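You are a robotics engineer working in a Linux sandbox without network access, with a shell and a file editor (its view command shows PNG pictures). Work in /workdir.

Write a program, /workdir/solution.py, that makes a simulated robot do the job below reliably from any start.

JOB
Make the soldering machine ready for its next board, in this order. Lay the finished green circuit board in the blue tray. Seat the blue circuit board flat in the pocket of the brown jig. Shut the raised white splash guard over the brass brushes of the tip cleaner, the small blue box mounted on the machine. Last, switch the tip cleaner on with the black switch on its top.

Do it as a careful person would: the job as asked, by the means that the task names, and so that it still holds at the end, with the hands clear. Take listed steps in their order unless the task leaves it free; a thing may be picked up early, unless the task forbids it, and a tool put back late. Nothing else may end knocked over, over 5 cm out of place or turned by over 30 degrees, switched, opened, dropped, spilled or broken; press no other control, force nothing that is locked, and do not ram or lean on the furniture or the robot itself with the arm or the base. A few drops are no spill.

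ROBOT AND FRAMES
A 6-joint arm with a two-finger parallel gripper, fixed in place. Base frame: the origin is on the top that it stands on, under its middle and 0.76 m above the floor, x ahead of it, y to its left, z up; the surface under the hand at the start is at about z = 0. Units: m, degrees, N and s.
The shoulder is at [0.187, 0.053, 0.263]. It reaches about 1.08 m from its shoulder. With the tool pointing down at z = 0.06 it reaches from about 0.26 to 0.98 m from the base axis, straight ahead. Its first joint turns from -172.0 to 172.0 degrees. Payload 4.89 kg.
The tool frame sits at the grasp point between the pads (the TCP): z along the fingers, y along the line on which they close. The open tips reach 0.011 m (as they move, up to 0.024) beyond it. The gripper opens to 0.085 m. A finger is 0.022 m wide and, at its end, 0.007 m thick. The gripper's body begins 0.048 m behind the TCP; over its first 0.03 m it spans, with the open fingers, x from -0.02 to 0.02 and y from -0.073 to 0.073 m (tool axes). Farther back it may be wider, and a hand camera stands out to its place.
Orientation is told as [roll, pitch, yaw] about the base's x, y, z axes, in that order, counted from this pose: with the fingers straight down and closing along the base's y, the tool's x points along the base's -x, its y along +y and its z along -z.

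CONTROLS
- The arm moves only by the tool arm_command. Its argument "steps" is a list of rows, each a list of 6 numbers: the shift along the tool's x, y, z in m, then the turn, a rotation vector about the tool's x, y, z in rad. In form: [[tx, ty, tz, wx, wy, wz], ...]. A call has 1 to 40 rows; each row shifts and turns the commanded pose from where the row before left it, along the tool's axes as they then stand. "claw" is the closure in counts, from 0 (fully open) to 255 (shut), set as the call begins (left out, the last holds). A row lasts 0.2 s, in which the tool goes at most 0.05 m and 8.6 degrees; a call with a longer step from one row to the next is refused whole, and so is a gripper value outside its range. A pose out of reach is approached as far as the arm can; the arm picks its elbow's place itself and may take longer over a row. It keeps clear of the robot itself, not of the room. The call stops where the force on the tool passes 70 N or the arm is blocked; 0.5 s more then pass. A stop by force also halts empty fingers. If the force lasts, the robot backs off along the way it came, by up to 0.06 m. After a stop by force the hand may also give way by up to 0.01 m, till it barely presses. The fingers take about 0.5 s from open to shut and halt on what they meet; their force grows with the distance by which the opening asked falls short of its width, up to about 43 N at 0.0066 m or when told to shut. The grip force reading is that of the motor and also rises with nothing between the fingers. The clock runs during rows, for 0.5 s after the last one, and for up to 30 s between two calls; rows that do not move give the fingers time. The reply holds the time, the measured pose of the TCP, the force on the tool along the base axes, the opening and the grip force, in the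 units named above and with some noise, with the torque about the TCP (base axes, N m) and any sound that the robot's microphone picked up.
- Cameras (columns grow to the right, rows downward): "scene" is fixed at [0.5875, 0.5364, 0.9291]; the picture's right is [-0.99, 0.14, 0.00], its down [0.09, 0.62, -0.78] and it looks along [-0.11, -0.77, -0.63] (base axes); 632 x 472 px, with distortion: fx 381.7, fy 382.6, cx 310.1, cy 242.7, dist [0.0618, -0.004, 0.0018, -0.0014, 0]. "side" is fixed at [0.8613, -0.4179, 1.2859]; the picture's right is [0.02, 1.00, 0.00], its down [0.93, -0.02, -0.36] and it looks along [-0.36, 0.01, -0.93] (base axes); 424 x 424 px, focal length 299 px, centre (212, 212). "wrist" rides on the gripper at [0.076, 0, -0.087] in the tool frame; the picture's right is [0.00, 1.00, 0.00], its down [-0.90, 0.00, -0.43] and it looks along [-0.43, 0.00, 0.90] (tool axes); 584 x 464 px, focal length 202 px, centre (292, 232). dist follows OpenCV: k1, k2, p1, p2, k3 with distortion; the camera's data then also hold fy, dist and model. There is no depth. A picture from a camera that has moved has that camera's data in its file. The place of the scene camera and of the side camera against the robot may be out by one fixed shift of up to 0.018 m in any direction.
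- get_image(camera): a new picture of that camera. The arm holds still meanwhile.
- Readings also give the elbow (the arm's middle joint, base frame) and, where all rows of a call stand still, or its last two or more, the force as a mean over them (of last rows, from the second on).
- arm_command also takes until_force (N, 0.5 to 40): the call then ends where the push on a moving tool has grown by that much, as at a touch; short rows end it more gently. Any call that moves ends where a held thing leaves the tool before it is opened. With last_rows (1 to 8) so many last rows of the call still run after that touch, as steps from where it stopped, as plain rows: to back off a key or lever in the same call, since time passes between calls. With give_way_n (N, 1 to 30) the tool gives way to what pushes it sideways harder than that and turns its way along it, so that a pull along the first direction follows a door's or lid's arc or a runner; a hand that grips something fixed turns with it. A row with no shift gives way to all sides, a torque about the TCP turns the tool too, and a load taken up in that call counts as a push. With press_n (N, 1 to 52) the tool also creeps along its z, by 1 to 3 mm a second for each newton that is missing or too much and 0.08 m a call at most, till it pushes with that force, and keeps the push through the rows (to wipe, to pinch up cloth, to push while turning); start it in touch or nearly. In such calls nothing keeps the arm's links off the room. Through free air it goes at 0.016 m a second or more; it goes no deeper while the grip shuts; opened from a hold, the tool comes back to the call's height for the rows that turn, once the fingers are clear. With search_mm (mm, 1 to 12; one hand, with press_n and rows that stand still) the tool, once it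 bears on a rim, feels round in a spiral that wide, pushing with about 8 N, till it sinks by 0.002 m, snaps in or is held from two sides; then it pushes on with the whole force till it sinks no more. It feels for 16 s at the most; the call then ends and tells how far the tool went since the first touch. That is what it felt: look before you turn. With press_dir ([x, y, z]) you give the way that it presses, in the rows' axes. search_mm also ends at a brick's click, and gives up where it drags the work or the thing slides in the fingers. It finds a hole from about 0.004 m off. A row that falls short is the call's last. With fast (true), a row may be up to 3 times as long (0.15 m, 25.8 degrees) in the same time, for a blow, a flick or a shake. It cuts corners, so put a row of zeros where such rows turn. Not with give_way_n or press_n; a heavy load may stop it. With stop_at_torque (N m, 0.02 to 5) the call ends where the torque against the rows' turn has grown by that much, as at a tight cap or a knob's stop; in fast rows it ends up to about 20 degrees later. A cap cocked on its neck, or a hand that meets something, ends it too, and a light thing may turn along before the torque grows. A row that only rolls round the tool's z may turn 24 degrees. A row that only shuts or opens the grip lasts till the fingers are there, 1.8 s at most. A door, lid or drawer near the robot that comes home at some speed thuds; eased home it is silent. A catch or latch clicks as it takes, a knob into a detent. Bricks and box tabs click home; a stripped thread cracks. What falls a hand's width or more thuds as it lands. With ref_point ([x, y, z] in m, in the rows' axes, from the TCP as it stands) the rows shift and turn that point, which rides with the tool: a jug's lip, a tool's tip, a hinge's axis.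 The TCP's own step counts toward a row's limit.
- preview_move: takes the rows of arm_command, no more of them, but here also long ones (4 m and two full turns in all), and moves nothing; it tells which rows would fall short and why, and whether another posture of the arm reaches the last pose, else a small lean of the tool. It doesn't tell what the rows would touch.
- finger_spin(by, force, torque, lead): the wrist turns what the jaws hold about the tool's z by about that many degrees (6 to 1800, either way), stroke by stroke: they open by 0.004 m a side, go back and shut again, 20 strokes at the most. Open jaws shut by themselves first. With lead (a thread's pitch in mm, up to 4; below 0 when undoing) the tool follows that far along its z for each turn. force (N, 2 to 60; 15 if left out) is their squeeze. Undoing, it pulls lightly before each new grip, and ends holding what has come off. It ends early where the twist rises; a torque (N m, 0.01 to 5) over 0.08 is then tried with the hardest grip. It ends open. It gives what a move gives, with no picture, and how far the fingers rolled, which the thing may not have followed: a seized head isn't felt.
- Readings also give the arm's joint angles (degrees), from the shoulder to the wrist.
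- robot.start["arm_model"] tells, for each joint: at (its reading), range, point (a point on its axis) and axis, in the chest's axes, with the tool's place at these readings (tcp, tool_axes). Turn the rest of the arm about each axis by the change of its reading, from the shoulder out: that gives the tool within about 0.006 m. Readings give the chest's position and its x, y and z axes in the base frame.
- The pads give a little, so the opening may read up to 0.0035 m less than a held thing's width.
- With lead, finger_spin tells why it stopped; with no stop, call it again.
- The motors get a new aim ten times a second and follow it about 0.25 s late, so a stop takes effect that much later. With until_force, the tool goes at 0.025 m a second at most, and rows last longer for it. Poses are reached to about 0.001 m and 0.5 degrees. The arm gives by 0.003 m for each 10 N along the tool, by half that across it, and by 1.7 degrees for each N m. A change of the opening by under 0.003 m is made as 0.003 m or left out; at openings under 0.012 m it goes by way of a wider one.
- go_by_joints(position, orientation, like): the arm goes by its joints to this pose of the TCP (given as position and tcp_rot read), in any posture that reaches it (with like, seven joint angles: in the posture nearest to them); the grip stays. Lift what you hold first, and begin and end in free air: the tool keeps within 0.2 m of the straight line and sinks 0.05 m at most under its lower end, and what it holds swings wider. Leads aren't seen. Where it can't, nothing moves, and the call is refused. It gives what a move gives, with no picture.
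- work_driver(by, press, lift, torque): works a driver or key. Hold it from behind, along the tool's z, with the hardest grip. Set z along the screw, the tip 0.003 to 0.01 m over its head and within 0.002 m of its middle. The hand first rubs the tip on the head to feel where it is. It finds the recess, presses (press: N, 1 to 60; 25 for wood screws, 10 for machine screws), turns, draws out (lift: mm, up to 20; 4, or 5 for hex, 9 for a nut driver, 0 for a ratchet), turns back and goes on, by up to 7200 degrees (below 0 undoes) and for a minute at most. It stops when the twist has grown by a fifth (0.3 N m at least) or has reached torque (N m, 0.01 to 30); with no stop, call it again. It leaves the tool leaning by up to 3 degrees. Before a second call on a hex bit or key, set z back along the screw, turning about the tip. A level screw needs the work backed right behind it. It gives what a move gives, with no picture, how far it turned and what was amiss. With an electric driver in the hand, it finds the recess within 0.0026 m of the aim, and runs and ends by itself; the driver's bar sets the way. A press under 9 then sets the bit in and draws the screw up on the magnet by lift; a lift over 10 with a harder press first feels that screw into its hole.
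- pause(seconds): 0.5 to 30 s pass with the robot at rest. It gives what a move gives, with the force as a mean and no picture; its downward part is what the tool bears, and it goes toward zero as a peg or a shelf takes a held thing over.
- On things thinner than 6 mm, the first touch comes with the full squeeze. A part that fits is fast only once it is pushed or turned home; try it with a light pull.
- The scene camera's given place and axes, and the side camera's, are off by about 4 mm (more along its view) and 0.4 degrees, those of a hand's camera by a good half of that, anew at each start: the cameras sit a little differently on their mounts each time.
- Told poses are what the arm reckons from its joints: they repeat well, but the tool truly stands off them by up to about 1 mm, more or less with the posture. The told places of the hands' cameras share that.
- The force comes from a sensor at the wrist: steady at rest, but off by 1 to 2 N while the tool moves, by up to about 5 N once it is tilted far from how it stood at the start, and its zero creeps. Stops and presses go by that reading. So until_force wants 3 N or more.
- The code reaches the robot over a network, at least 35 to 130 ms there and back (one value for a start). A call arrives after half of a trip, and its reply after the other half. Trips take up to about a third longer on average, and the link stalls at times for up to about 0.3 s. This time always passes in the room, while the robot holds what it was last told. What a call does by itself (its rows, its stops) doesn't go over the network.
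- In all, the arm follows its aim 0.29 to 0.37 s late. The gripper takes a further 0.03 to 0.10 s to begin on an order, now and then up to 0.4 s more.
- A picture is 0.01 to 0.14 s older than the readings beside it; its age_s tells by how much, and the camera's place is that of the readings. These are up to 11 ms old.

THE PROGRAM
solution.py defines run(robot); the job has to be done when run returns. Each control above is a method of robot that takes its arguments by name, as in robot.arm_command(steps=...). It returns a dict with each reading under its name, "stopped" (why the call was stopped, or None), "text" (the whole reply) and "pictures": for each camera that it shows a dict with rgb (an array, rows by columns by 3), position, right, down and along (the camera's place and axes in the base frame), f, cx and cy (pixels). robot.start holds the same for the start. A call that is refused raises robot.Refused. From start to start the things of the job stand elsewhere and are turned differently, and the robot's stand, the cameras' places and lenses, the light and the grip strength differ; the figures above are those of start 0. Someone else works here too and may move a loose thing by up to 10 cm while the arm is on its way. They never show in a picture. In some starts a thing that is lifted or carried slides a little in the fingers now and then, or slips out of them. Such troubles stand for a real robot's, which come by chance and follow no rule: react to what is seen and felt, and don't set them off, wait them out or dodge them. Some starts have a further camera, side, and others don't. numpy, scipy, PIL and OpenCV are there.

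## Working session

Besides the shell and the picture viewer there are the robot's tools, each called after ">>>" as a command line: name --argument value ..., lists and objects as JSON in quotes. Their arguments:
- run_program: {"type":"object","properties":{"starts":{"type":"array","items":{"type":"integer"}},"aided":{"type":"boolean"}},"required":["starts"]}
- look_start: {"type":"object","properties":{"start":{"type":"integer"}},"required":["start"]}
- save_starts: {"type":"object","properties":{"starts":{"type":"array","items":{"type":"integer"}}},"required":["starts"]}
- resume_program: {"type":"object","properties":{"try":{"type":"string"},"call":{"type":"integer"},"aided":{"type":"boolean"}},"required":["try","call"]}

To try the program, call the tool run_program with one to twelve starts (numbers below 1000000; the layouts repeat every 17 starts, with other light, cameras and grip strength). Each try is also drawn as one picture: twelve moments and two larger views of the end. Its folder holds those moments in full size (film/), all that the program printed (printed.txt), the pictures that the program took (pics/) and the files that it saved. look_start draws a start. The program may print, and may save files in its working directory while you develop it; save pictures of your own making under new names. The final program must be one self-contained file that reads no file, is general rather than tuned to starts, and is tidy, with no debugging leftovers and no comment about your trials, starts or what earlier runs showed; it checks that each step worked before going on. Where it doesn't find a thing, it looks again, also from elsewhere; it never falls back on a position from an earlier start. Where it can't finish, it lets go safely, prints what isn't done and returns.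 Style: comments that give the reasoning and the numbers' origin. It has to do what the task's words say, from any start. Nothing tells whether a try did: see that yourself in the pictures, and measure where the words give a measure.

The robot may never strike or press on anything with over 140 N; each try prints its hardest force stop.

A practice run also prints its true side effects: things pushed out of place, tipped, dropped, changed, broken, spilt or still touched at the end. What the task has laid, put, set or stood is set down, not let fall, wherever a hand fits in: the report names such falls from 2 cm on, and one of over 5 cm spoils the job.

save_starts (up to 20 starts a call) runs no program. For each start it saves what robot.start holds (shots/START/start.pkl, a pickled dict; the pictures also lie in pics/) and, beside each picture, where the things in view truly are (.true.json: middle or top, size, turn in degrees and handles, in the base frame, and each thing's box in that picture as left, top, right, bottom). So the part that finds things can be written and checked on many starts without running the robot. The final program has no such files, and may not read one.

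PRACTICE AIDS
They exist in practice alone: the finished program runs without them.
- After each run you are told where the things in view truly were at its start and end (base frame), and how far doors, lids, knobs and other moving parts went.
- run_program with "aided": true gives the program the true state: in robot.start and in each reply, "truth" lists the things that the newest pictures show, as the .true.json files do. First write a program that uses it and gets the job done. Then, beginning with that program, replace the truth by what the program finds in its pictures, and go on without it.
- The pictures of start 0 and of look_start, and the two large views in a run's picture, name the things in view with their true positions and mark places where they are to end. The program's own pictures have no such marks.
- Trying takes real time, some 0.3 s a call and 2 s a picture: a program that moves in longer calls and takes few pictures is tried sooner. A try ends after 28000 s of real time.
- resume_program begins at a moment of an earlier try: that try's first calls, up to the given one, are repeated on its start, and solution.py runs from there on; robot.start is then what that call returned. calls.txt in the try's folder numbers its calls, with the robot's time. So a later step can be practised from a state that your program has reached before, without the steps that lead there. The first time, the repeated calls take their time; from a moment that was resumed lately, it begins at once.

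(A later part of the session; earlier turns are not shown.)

View /workdir/runs/025_start67/film.png

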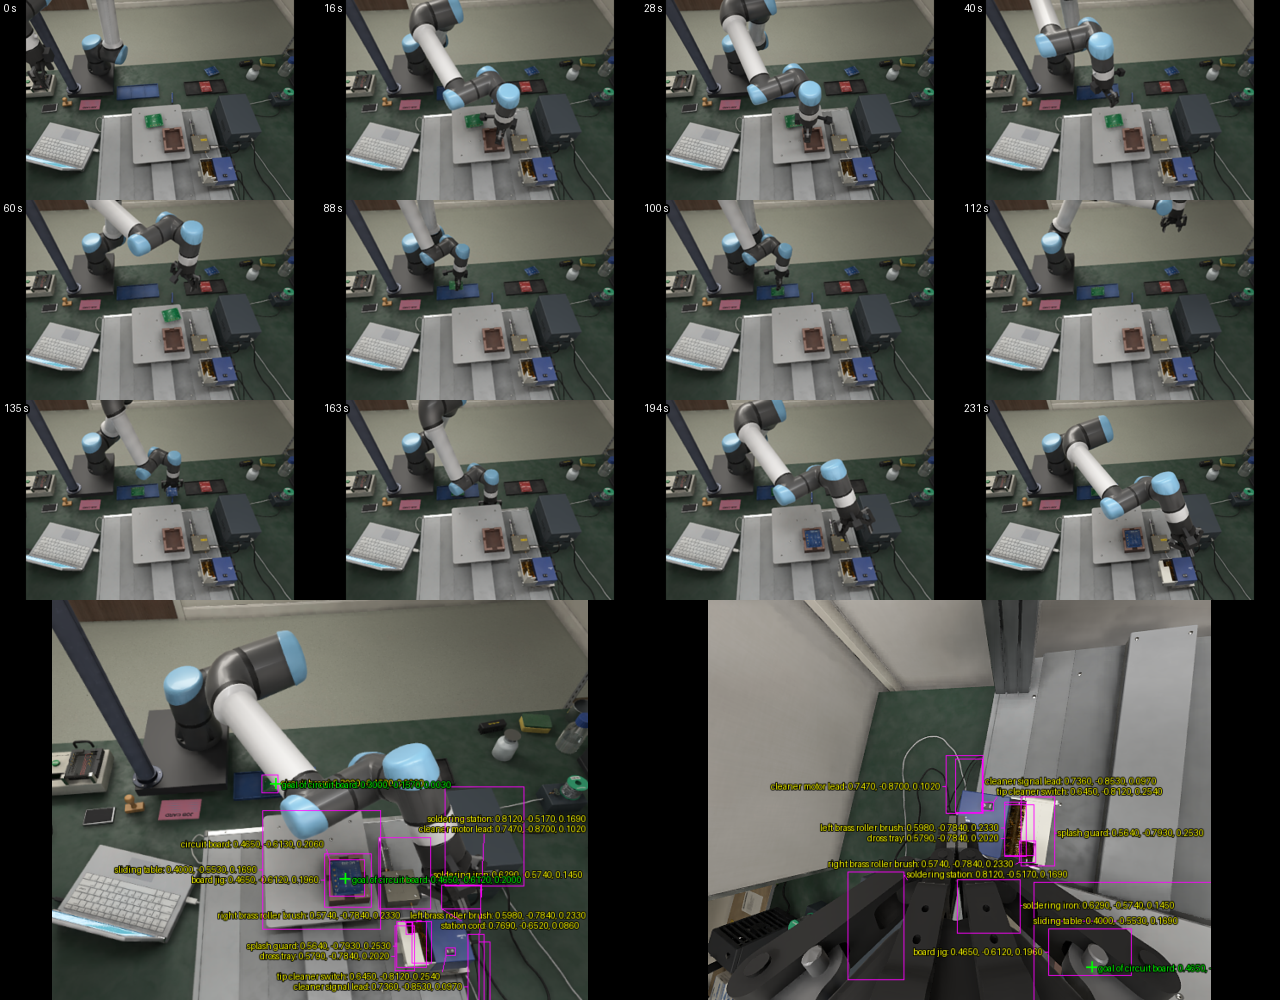

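>>> run_program --starts '[69,70,71,72,73]'

```text
start 69: the program ran to its end; ended at 286 s after 185 calls; force stops 0; side effects: none; picture: runs/026_start69/film.png
truly, at the start (base frame, m): circuit board middle [0.619, -0.023, 0.186], turned -163.0 degrees; blue board tray top [0.334, 0.09, 0.003], turned -135.0 degrees; circuit board middle [0.517, 0.525, 0.006], turned -69.0 degrees; jig pocket top [0.761, -0.104, 0.2], turned -135.0 degrees; splash guard middle [0.985, -0.187, 0.295], turned to 90.0 degrees (shut 0.0, open 105.0); tip cleaner switch middle [1.031, -0.118, 0.254], turned to -12.0 degrees (shut -12.0, open 12.0)
truly, at the end (base frame, m): circuit board middle [0.335, 0.088, 0.009], turned 135.0 degrees; blue board tray top [0.335, 0.089, 0.003], turned -135.0 degrees; circuit board middle [0.762, -0.104, 0.206], turned -135.0 degrees; jig pocket top [0.761, -0.104, 0.2], turned -135.0 degrees; splash guard middle [0.959, -0.162, 0.253], turned to -0.0 degrees (shut 0.0, open 105.0); tip cleaner switch middle [1.03, -0.118, 0.254], turned to 12.0 degrees (shut -12.0, open 12.0); left brass roller brush middle [0.977, -0.132, 0.233], turned to 12866.1 degrees (shut 0.0, open 360.0); right brass roller brush middle [0.96, -0.149, 0.233], turned to 12866.1 degrees (shut 0.0, open 360.0); dross tray middle [0.963, -0.145, 0.202], turned -135.0 degrees; soldering iron middle [0.851, 0.039, 0.145], turned -135.0 degrees; board jig middle [0.761, -0.104, 0.196], turned -135.0 degrees; cleaner signal lead middle [1.123, -0.083, 0.097]; cleaner motor lead middle [1.143, -0.087, 0.102]; station cord middle [1.004, 0.083, 0.086]; soldering station middle [0.94, 0.209, 0.169], turned -135.0 degrees; sliding table middle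 [0.675, -0.108, 0.169], slid to 0.0 (shut 0.0, open 0.38)
truly, parts that move: splash guard turns from 0 (shut) to 105 (open) degrees: 90 at the start, -0 to 90 on the way, -0 at the end; tip cleaner switch turns from -12 (shut) to 12 (open) degrees: -12 at the start, -12 to 12 on the way, 12 at the end; sliding table slides from 0 (shut) to 380 (open) mm: 0 at the start, 0 to 0 on the way, 0 at the end; right brass roller brush turns from 0 (shut) to 360 (open) degrees: 0 at the start, 0 to 12866.1 on the way, 12866.1 at the end; left brass roller brush turns from 0 (shut) to 360 (open) degrees: 0 at the start, 0 to 12866.1 on the way, 12866.1 at the end; soldering station switch turns from -12 (shut) to 12 (open) degrees: -12 at the start, -12 to -12 on the way, -12 at the end; red emergency stop slides from 0 (shut) to 6 (open) mm: 0 at the start, 0 to 0 on the way, 0 at the end; green cycle button slides from 0 (shut) to 3 (open) mm: -0 at the start, -0 to -0 on the way, -0 at the end
Done: measure the machine.
Done: lay the green board in the blue tray.
Done: seat the blue board in the jig.
Done: shut the splash guard.
Done: switch the tip cleaner on.
Done: take the hand away.

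start 70: the program ran to its end; ended at 215 s after 131 calls; force stops 0; side effects: none; picture: runs/026_start70/film.png
truly, at the start (base frame, m): circuit board middle [0.704, -0.252, 0.186], turned -40.0 degrees; blue board tray top [0.321, 0.103, 0.003], turned -135.0 degrees; circuit board middle [0.341, 0.361, 0.006], turned -95.0 degrees; jig pocket top [0.761, -0.104, 0.2], turned -135.0 degrees; splash guard middle [0.985, -0.187, 0.295], turned to 90.0 degrees (shut 0.0, open 105.0)
truly, at the end (base frame, m): circuit board middle [0.321, 0.103, 0.009], turned -45.0 degrees; blue board tray top [0.321, 0.103, 0.003], turned -135.0 degrees; circuit board middle [0.761, -0.104, 0.206], turned -136.0 degrees; jig pocket top [0.761, -0.104, 0.2], turned -135.0 degrees; splash guard middle [0.959, -0.162, 0.253], turned to -0.0 degrees (shut 0.0, open 105.0); tip cleaner switch middle [1.03, -0.118, 0.254], turned to 11.9 degrees (shut -12.0, open 12.0); left brass roller brush middle [0.977, -0.132, 0.233], turned to 13380.9 degrees (shut 0.0, open 360.0); right brass roller brush middle [0.96, -0.149, 0.233], turned to 13380.9 degrees (shut 0.0, open 360.0); dross tray middle [0.963, -0.145, 0.202], turned -135.0 degrees; soldering iron middle [0.851, 0.039, 0.145], turned -135.0 degrees; board jig middle [0.761, -0.104, 0.196], turned -135.0 degrees; cleaner signal lead middle [1.123, -0.083, 0.097]; cleaner motor lead middle [1.143, -0.087, 0.102]; station cord middle [1.004, 0.083, 0.086]; soldering station middle [0.94, 0.209, 0.169], turned -135.0 degrees; sliding table middle [0.675, -0.108, 0.169], slid to 0.0 (shut 0.0, open 0.38)
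truly, parts that move: splash guard turns from 0 (shut) to 105 (open) degrees: 90 at the start, -0 to 90 on the way, -0 at the end; sliding table slides from 0 (shut) to 380 (open) mm: 0 at the start, 0 to 0 on the way, 0 at the end; right brass roller brush turns from 0 (shut) to 360 (open) degrees: 0 at the start, 0 to 13380.9 on the way, 13380.9 at the end; left brass roller brush turns from 0 (shut) to 360 (open) degrees: 0 at the start, 0 to 13380.9 on the way, 13380.9 at the end; soldering station switch turns from -12 (shut) to 12 (open) degrees: -12 at the start, -12 to -12 on the way, -12 at the end; tip cleaner switch turns from -12 (shut) to 12 (open) degrees: -12 at the start, -12 to 11.9 on the way, 11.9 at the end; red emergency stop slides from 0 (shut) to 6 (open) mm: 0 at the start, 0 to 0 on the way, 0 at the end; green cycle button slides from 0 (shut) to 3 (open) mm: -0 at the start, -0 to -0 on the way, -0 at the end
Done: measure the machine.
Done: lay the green board in the blue tray.
Done: seat the blue board in the jig.
Done: shut the splash guard.
Done: switch the tip cleaner on.
Done: take the hand away.

start 71: the program ran to its end; ended at 174 s after 118 calls; force stops 0; side effects: none; picture: runs/026_start71/film.png
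truly, at the start (base frame, m): circuit board middle [0.616, -0.06, 0.186], turned 108.0 degrees; blue board tray top [0.4, 0.067, 0.003], turned -135.0 degrees; circuit board middle [0.347, 0.334, 0.006], turned 30.0 degrees; jig pocket top [0.761, -0.104, 0.2], turned -135.0 degrees; splash guard middle [0.985, -0.188, 0.295], turned to 90.0 degrees (shut 0.0, open 105.0); tip cleaner switch middle [1.031, -0.118, 0.254], turned to -12.0 degrees (shut -12.0, open 12.0); laptop lid middle [0.332, -0.561, 0.13], turned to 107.0 degrees (shut 0.0, open 135.0)
truly, at the end (base frame, m): circuit board middle [0.4, 0.067, 0.009], turned 135.0 degrees; blue board tray top [0.4, 0.067, 0.003], turned -135.0 degrees; circuit board middle [0.762, -0.105, 0.206], turned -135.0 degrees; jig pocket top [0.761, -0.104, 0.2], turned -135.0 degrees; splash guard middle [0.959, -0.162, 0.253], turned to -0.0 degrees (shut 0.0, open 105.0); tip cleaner switch middle [1.03, -0.118, 0.254], turned to 12.0 degrees (shut -12.0, open 12.0); left brass roller brush middle [0.977, -0.132, 0.233], turned to 12821.4 degrees (shut 0.0, open 360.0); right brass roller brush middle [0.96, -0.149, 0.233], turned to 12821.4 degrees (shut 0.0, open 360.0); dross tray middle [0.963, -0.145, 0.202], turned -135.0 degrees; soldering iron middle [0.851, 0.039, 0.145], turned -135.0 degrees; board jig middle [0.761, -0.104, 0.196], turned -135.0 degrees; cleaner signal lead middle [1.123, -0.083, 0.097]; cleaner motor lead middle [1.143, -0.087, 0.102]; station cord middle [1.004, 0.083, 0.086]; soldering station middle [0.94, 0.209, 0.169], turned -135.0 degrees; sliding table middle [0.675, -0.108, 0.169], slid to 0.0 (shut 0.0, open 0.38)
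truly, parts that move: splash guard turns from 0 (shut) to 105 (open) degrees: 90 at the start, -0 to 90 on the way, -0 at the end; tip cleaner switch turns from -12 (shut) to 12 (open) degrees: -12 at the start, -12 to 12 on the way, 12 at the end; laptop lid turns from 0 (shut) to 135 (open) degrees: 107 at the start, 107 to 107 on the way, 107 at the end; sliding table slides from 0 (shut) to 380 (open) mm: 0 at the start, 0 to 0 on the way, 0 at the end; right brass roller brush turns from 0 (shut) to 360 (open) degrees: 0 at the start, 0 to 12821.4 on the way, 12821.4 at the end; left brass roller brush turns from 0 (shut) to 360 (open) degrees: 0 at the start, 0 to 12821.4 on the way, 12821.4 at the end; soldering station switch turns from -12 (shut) to 12 (open) degrees: -12 at the start, -12 to -12 on the way, -12 at the end; red emergency stop slides from 0 (shut) to 6 (open) mm: 0 at the start, 0 to 0 on the way, 0 at the end
Done: measure the machine.
Done: lay the green board in the blue tray.
Done: seat the blue board in the jig.
Done: shut the splash guard.
Done: switch the tip cleaner on.
Done: take the hand away.

start 72: the program ran to its end; ended at 167 s after 113 calls; force stops 0; side effects: none; picture: runs/026_start72/film.png
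truly, at the start (base frame, m): circuit board middle [0.425, -0.461, 0.186], turned -152.0 degrees; blue board tray top [0.243, -0.235, 0.003], turned 180.0 degrees; circuit board middle [0.672, 0.04, 0.006], turned -123.0 degrees; jig pocket top [0.464, -0.612, 0.2], turned 180.0 degrees; splash guard middle [0.564, -0.83, 0.295], turned to 90.0 degrees (shut 0.0, open 105.0); tip cleaner switch middle [0.645, -0.812, 0.254], turned to -12.0 degrees (shut -12.0, open 12.0)
truly, at the end (base frame, m): circuit board middle [0.242, -0.235, 0.009], turned 90.0 degrees; blue board tray top [0.243, -0.235, 0.003], turned 180.0 degrees; circuit board middle [0.464, -0.612, 0.206], turned 180.0 degrees; jig pocket top [0.464, -0.612, 0.2], turned 180.0 degrees; splash guard middle [0.564, -0.793, 0.253], turned to -0.0 degrees (shut 0.0, open 105.0); tip cleaner switch middle [0.644, -0.812, 0.254], turned to 12.0 degrees (shut -12.0, open 12.0); left brass roller brush middle [0.597, -0.784, 0.233], turned to 12530.4 degrees (shut 0.0, open 360.0); right brass roller brush middle [0.573, -0.784, 0.233], turned to 12530.4 degrees (shut 0.0, open 360.0); dross tray middle [0.578, -0.784, 0.202], turned 180.0 degrees; soldering iron middle [0.629, -0.574, 0.145], turned 180.0 degrees; board jig middle [0.464, -0.612, 0.196], turned 180.0 degrees; cleaner signal lead middle [0.735, -0.853, 0.097]; cleaner motor lead middle [0.746, -0.871, 0.102]; station cord middle [0.769, -0.652, 0.086]; soldering station middle [0.812, -0.517, 0.169], turned 180.0 degrees; sliding table middle [0.4, -0.554, 0.169], slid to 0.0 (shut 0.0, open 0.38)
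truly, parts that move: splash guard turns from 0 (shut) to 105 (open) degrees: 90 at the start, -0 to 90 on the way, -0 at the end; tip cleaner switch turns from -12 (shut) to 12 (open) degrees: -12 at the start, -12 to 12 on the way, 12 at the end; sliding table slides from 0 (shut) to 380 (open) mm: 0 at the start, 0 to 0 on the way, 0 at the end; right brass roller brush turns from 0 (shut) to 360 (open) degrees: 0 at the start, 0 to 12530.4 on the way, 12530.4 at the end; left brass roller brush turns from 0 (shut) to 360 (open) degrees: 0 at the start, 0 to 12530.4 on the way, 12530.4 at the end; red emergency stop slides from 0 (shut) to 6 (open) mm: 0 at the start, 0 to 0 on the way, 0 at the end; green cycle button slides from 0 (shut) to 3 (open) mm: -0 at the start, -0 to -0 on the way, -0 at the end; table power switch turns from -12 (shut) to 12 (open) degrees: 12 at the start, 12 to 12 on the way, 12 at the end
Done: measure the machine.
Done: lay the green board in the blue tray.
Done: seat the blue board in the jig.
Done: shut the splash guard.
Done: switch the tip cleaner on.
Done: take the hand away.

start 73: the program ran to its end; ended at 170 s after 113 calls; force stops 0; side effects: none; picture: runs/026_start73/film.png
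truly, at the start (base frame, m): circuit board middle [0.335, -0.442, 0.186], turned -91.0 degrees; blue board tray top [0.3, -0.18, 0.003], turned 180.0 degrees; circuit board middle [0.581, 0.027, 0.006], turned 96.0 degrees; jig pocket top [0.464, -0.612, 0.2], turned 180.0 degrees; splash guard middle [0.564, -0.83, 0.295], turned to 90.0 degrees (shut 0.0, open 105.0)
truly, at the end (base frame, m): circuit board middle [0.299, -0.18, 0.009], turned -90.0 degrees; blue board tray top [0.3, -0.18, 0.003], turned 180.0 degrees; circuit board middle [0.464, -0.613, 0.206], turned 0.0 degrees; jig pocket top [0.464, -0.612, 0.2], turned 180.0 degrees; splash guard middle [0.564, -0.793, 0.253], turned to -0.0 degrees (shut 0.0, open 105.0); tip cleaner switch middle [0.644, -0.812, 0.254], turned to 12.0 degrees (shut -12.0, open 12.0); left brass roller brush middle [0.597, -0.784, 0.233], turned to 13671.9 degrees (shut 0.0, open 360.0); right brass roller brush middle [0.573, -0.784, 0.233], turned to 13671.9 degrees (shut 0.0, open 360.0); dross tray middle [0.578, -0.784, 0.202], turned 180.0 degrees; soldering iron middle [0.629, -0.574, 0.145], turned 180.0 degrees; board jig middle [0.464, -0.612, 0.196], turned 180.0 degrees; cleaner signal lead middle [0.735, -0.853, 0.097]; cleaner motor lead middle [0.746, -0.871, 0.102]; station cord middle [0.769, -0.652, 0.086]; sliding table middle [0.4, -0.554, 0.169], slid to 0.0 (shut 0.0, open 0.38); soldering station middle [0.812, -0.517, 0.169], turned 180.0 degrees
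truly, parts that move: splash guard turns from 0 (shut) to 105 (open) degrees: 90 at the start, -0 to 90 on the way, -0 at the end; sliding table slides from 0 (shut) to 380 (open) mm: 0 at the start, 0 to 0 on the way, 0 at the end; right brass roller brush turns from 0 (shut) to 360 (open) degrees: 0 at the start, 0 to 13671.9 on the way, 13671.9 at the end; left brass roller brush turns from 0 (shut) to 360 (open) degrees: 0 at the start, 0 to 13671.9 on the way, 13671.9 at the end; soldering station switch turns from -12 (shut) to 12 (open) degrees: -12 at the start, -12 to -12 on the way, -12 at the end; tip cleaner switch turns from -12 (shut) to 12 (open) degrees: -12 at the start, -12 to 12 on the way, 12 at the end; red emergency stop slides from 0 (shut) to 6 (open) mm: 0 at the start, 0 to 0 on the way, 0 at the end; green cycle button slides from 0 (shut) to 3 (open) mm: -0 at the start, -0 to -0 on the way, -0 at the end
Done: measure the machine.
Done: lay the green board in the blue tray.
Done: seat the blue board in the jig.
Done: shut the splash guard.
Done: switch the tip cleaner on.
Done: take the hand away.
```

```bash
cd /workdir && cat > slips.py <<'E'
import glob,sys
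# after a slip the program pauses without taking a picture
for d in sorted(glob.glob('/workdir/runs/02[5-9]_start*'),key=lambda d:int(d.split('start')[1])):
    L=[l.split() for l in open(d+'/calls.txt') if l.strip()]
    print(d.split('start')[1],len(L),'slips at',[a[1] for a,b in zip(L,L[1:]) if a[-1]=='pause' and b[-1]!='get_image'])
E
python slips.py
```

```text
57 118 slips at []
58 125 slips at []
59 113 slips at []
60 113 slips at []
61 120 slips at []
62 125 slips at []
63 118 slips at []
64 113 slips at []
65 113 slips at []
66 123 slips at []
67 146 slips at ['141.7']
68 118 slips at []
69 185 slips at ['63.1', '102.2']
70 131 slips at ['73.5']
71 118 slips at []
72 113 slips at []
73 113 slips at []
```

```bash
cd /workdir && python - <<'E'
import cv2,numpy as np
a=[cv2.imread(f'/workdir/runs/026_start{n}/film.png')[:600] for n in (69,70)]
cv2.imwrite('/workdir/v/m.png',np.vstack(a))
E
cmp solution.py final_a.py && echo unchanged
```

```text
unchanged
```

View /workdir/v/m.png

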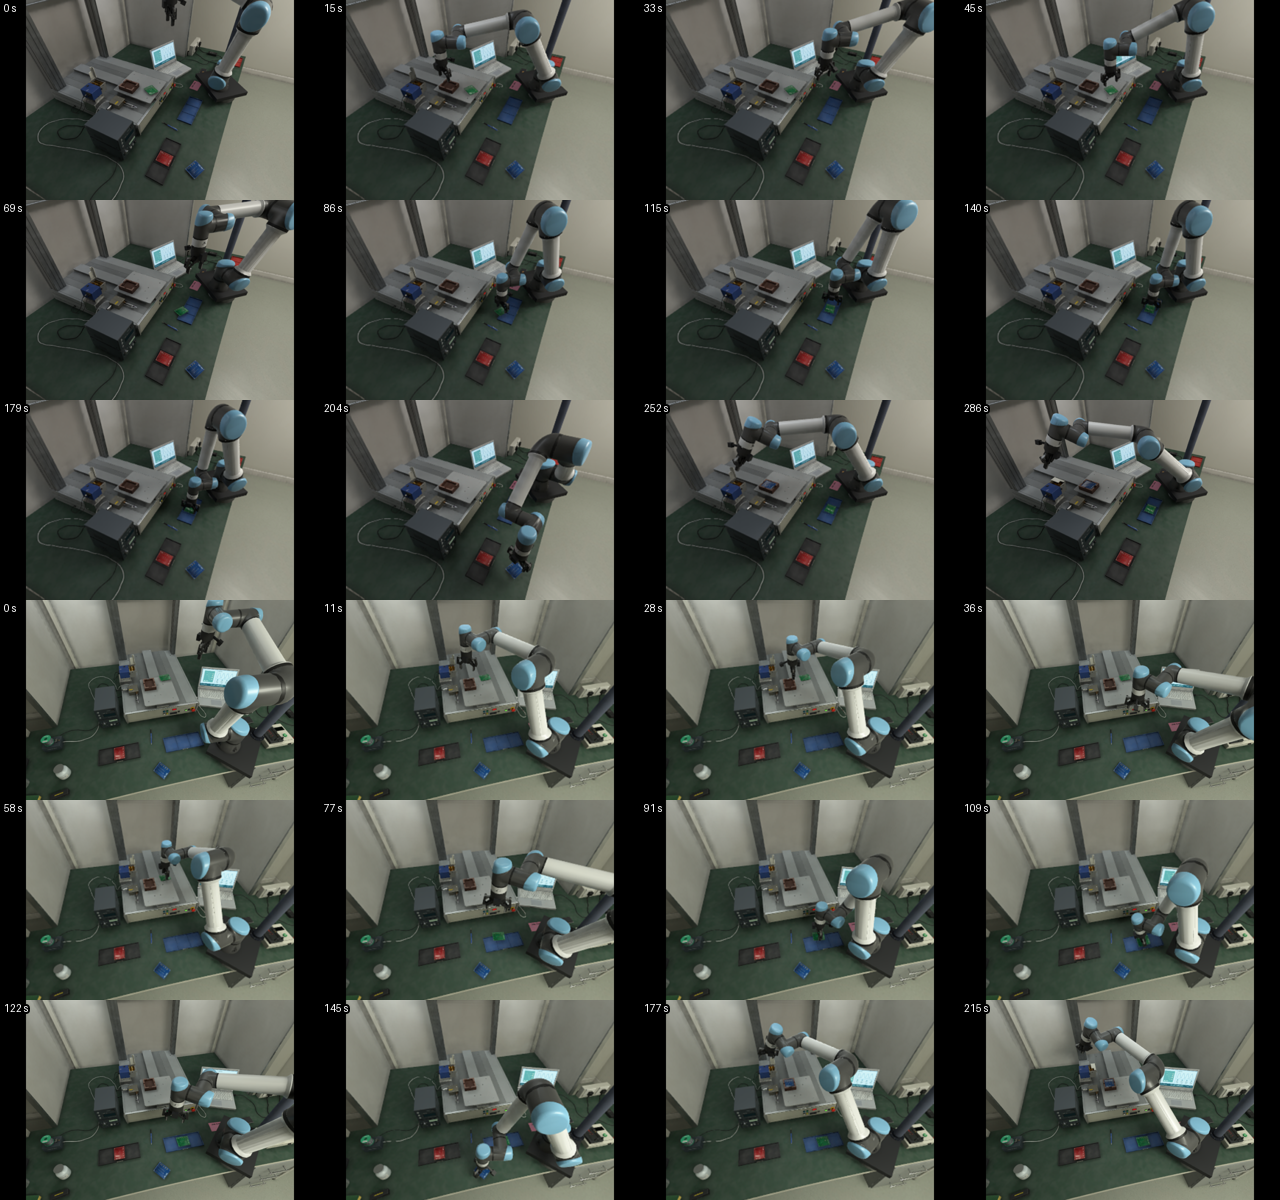

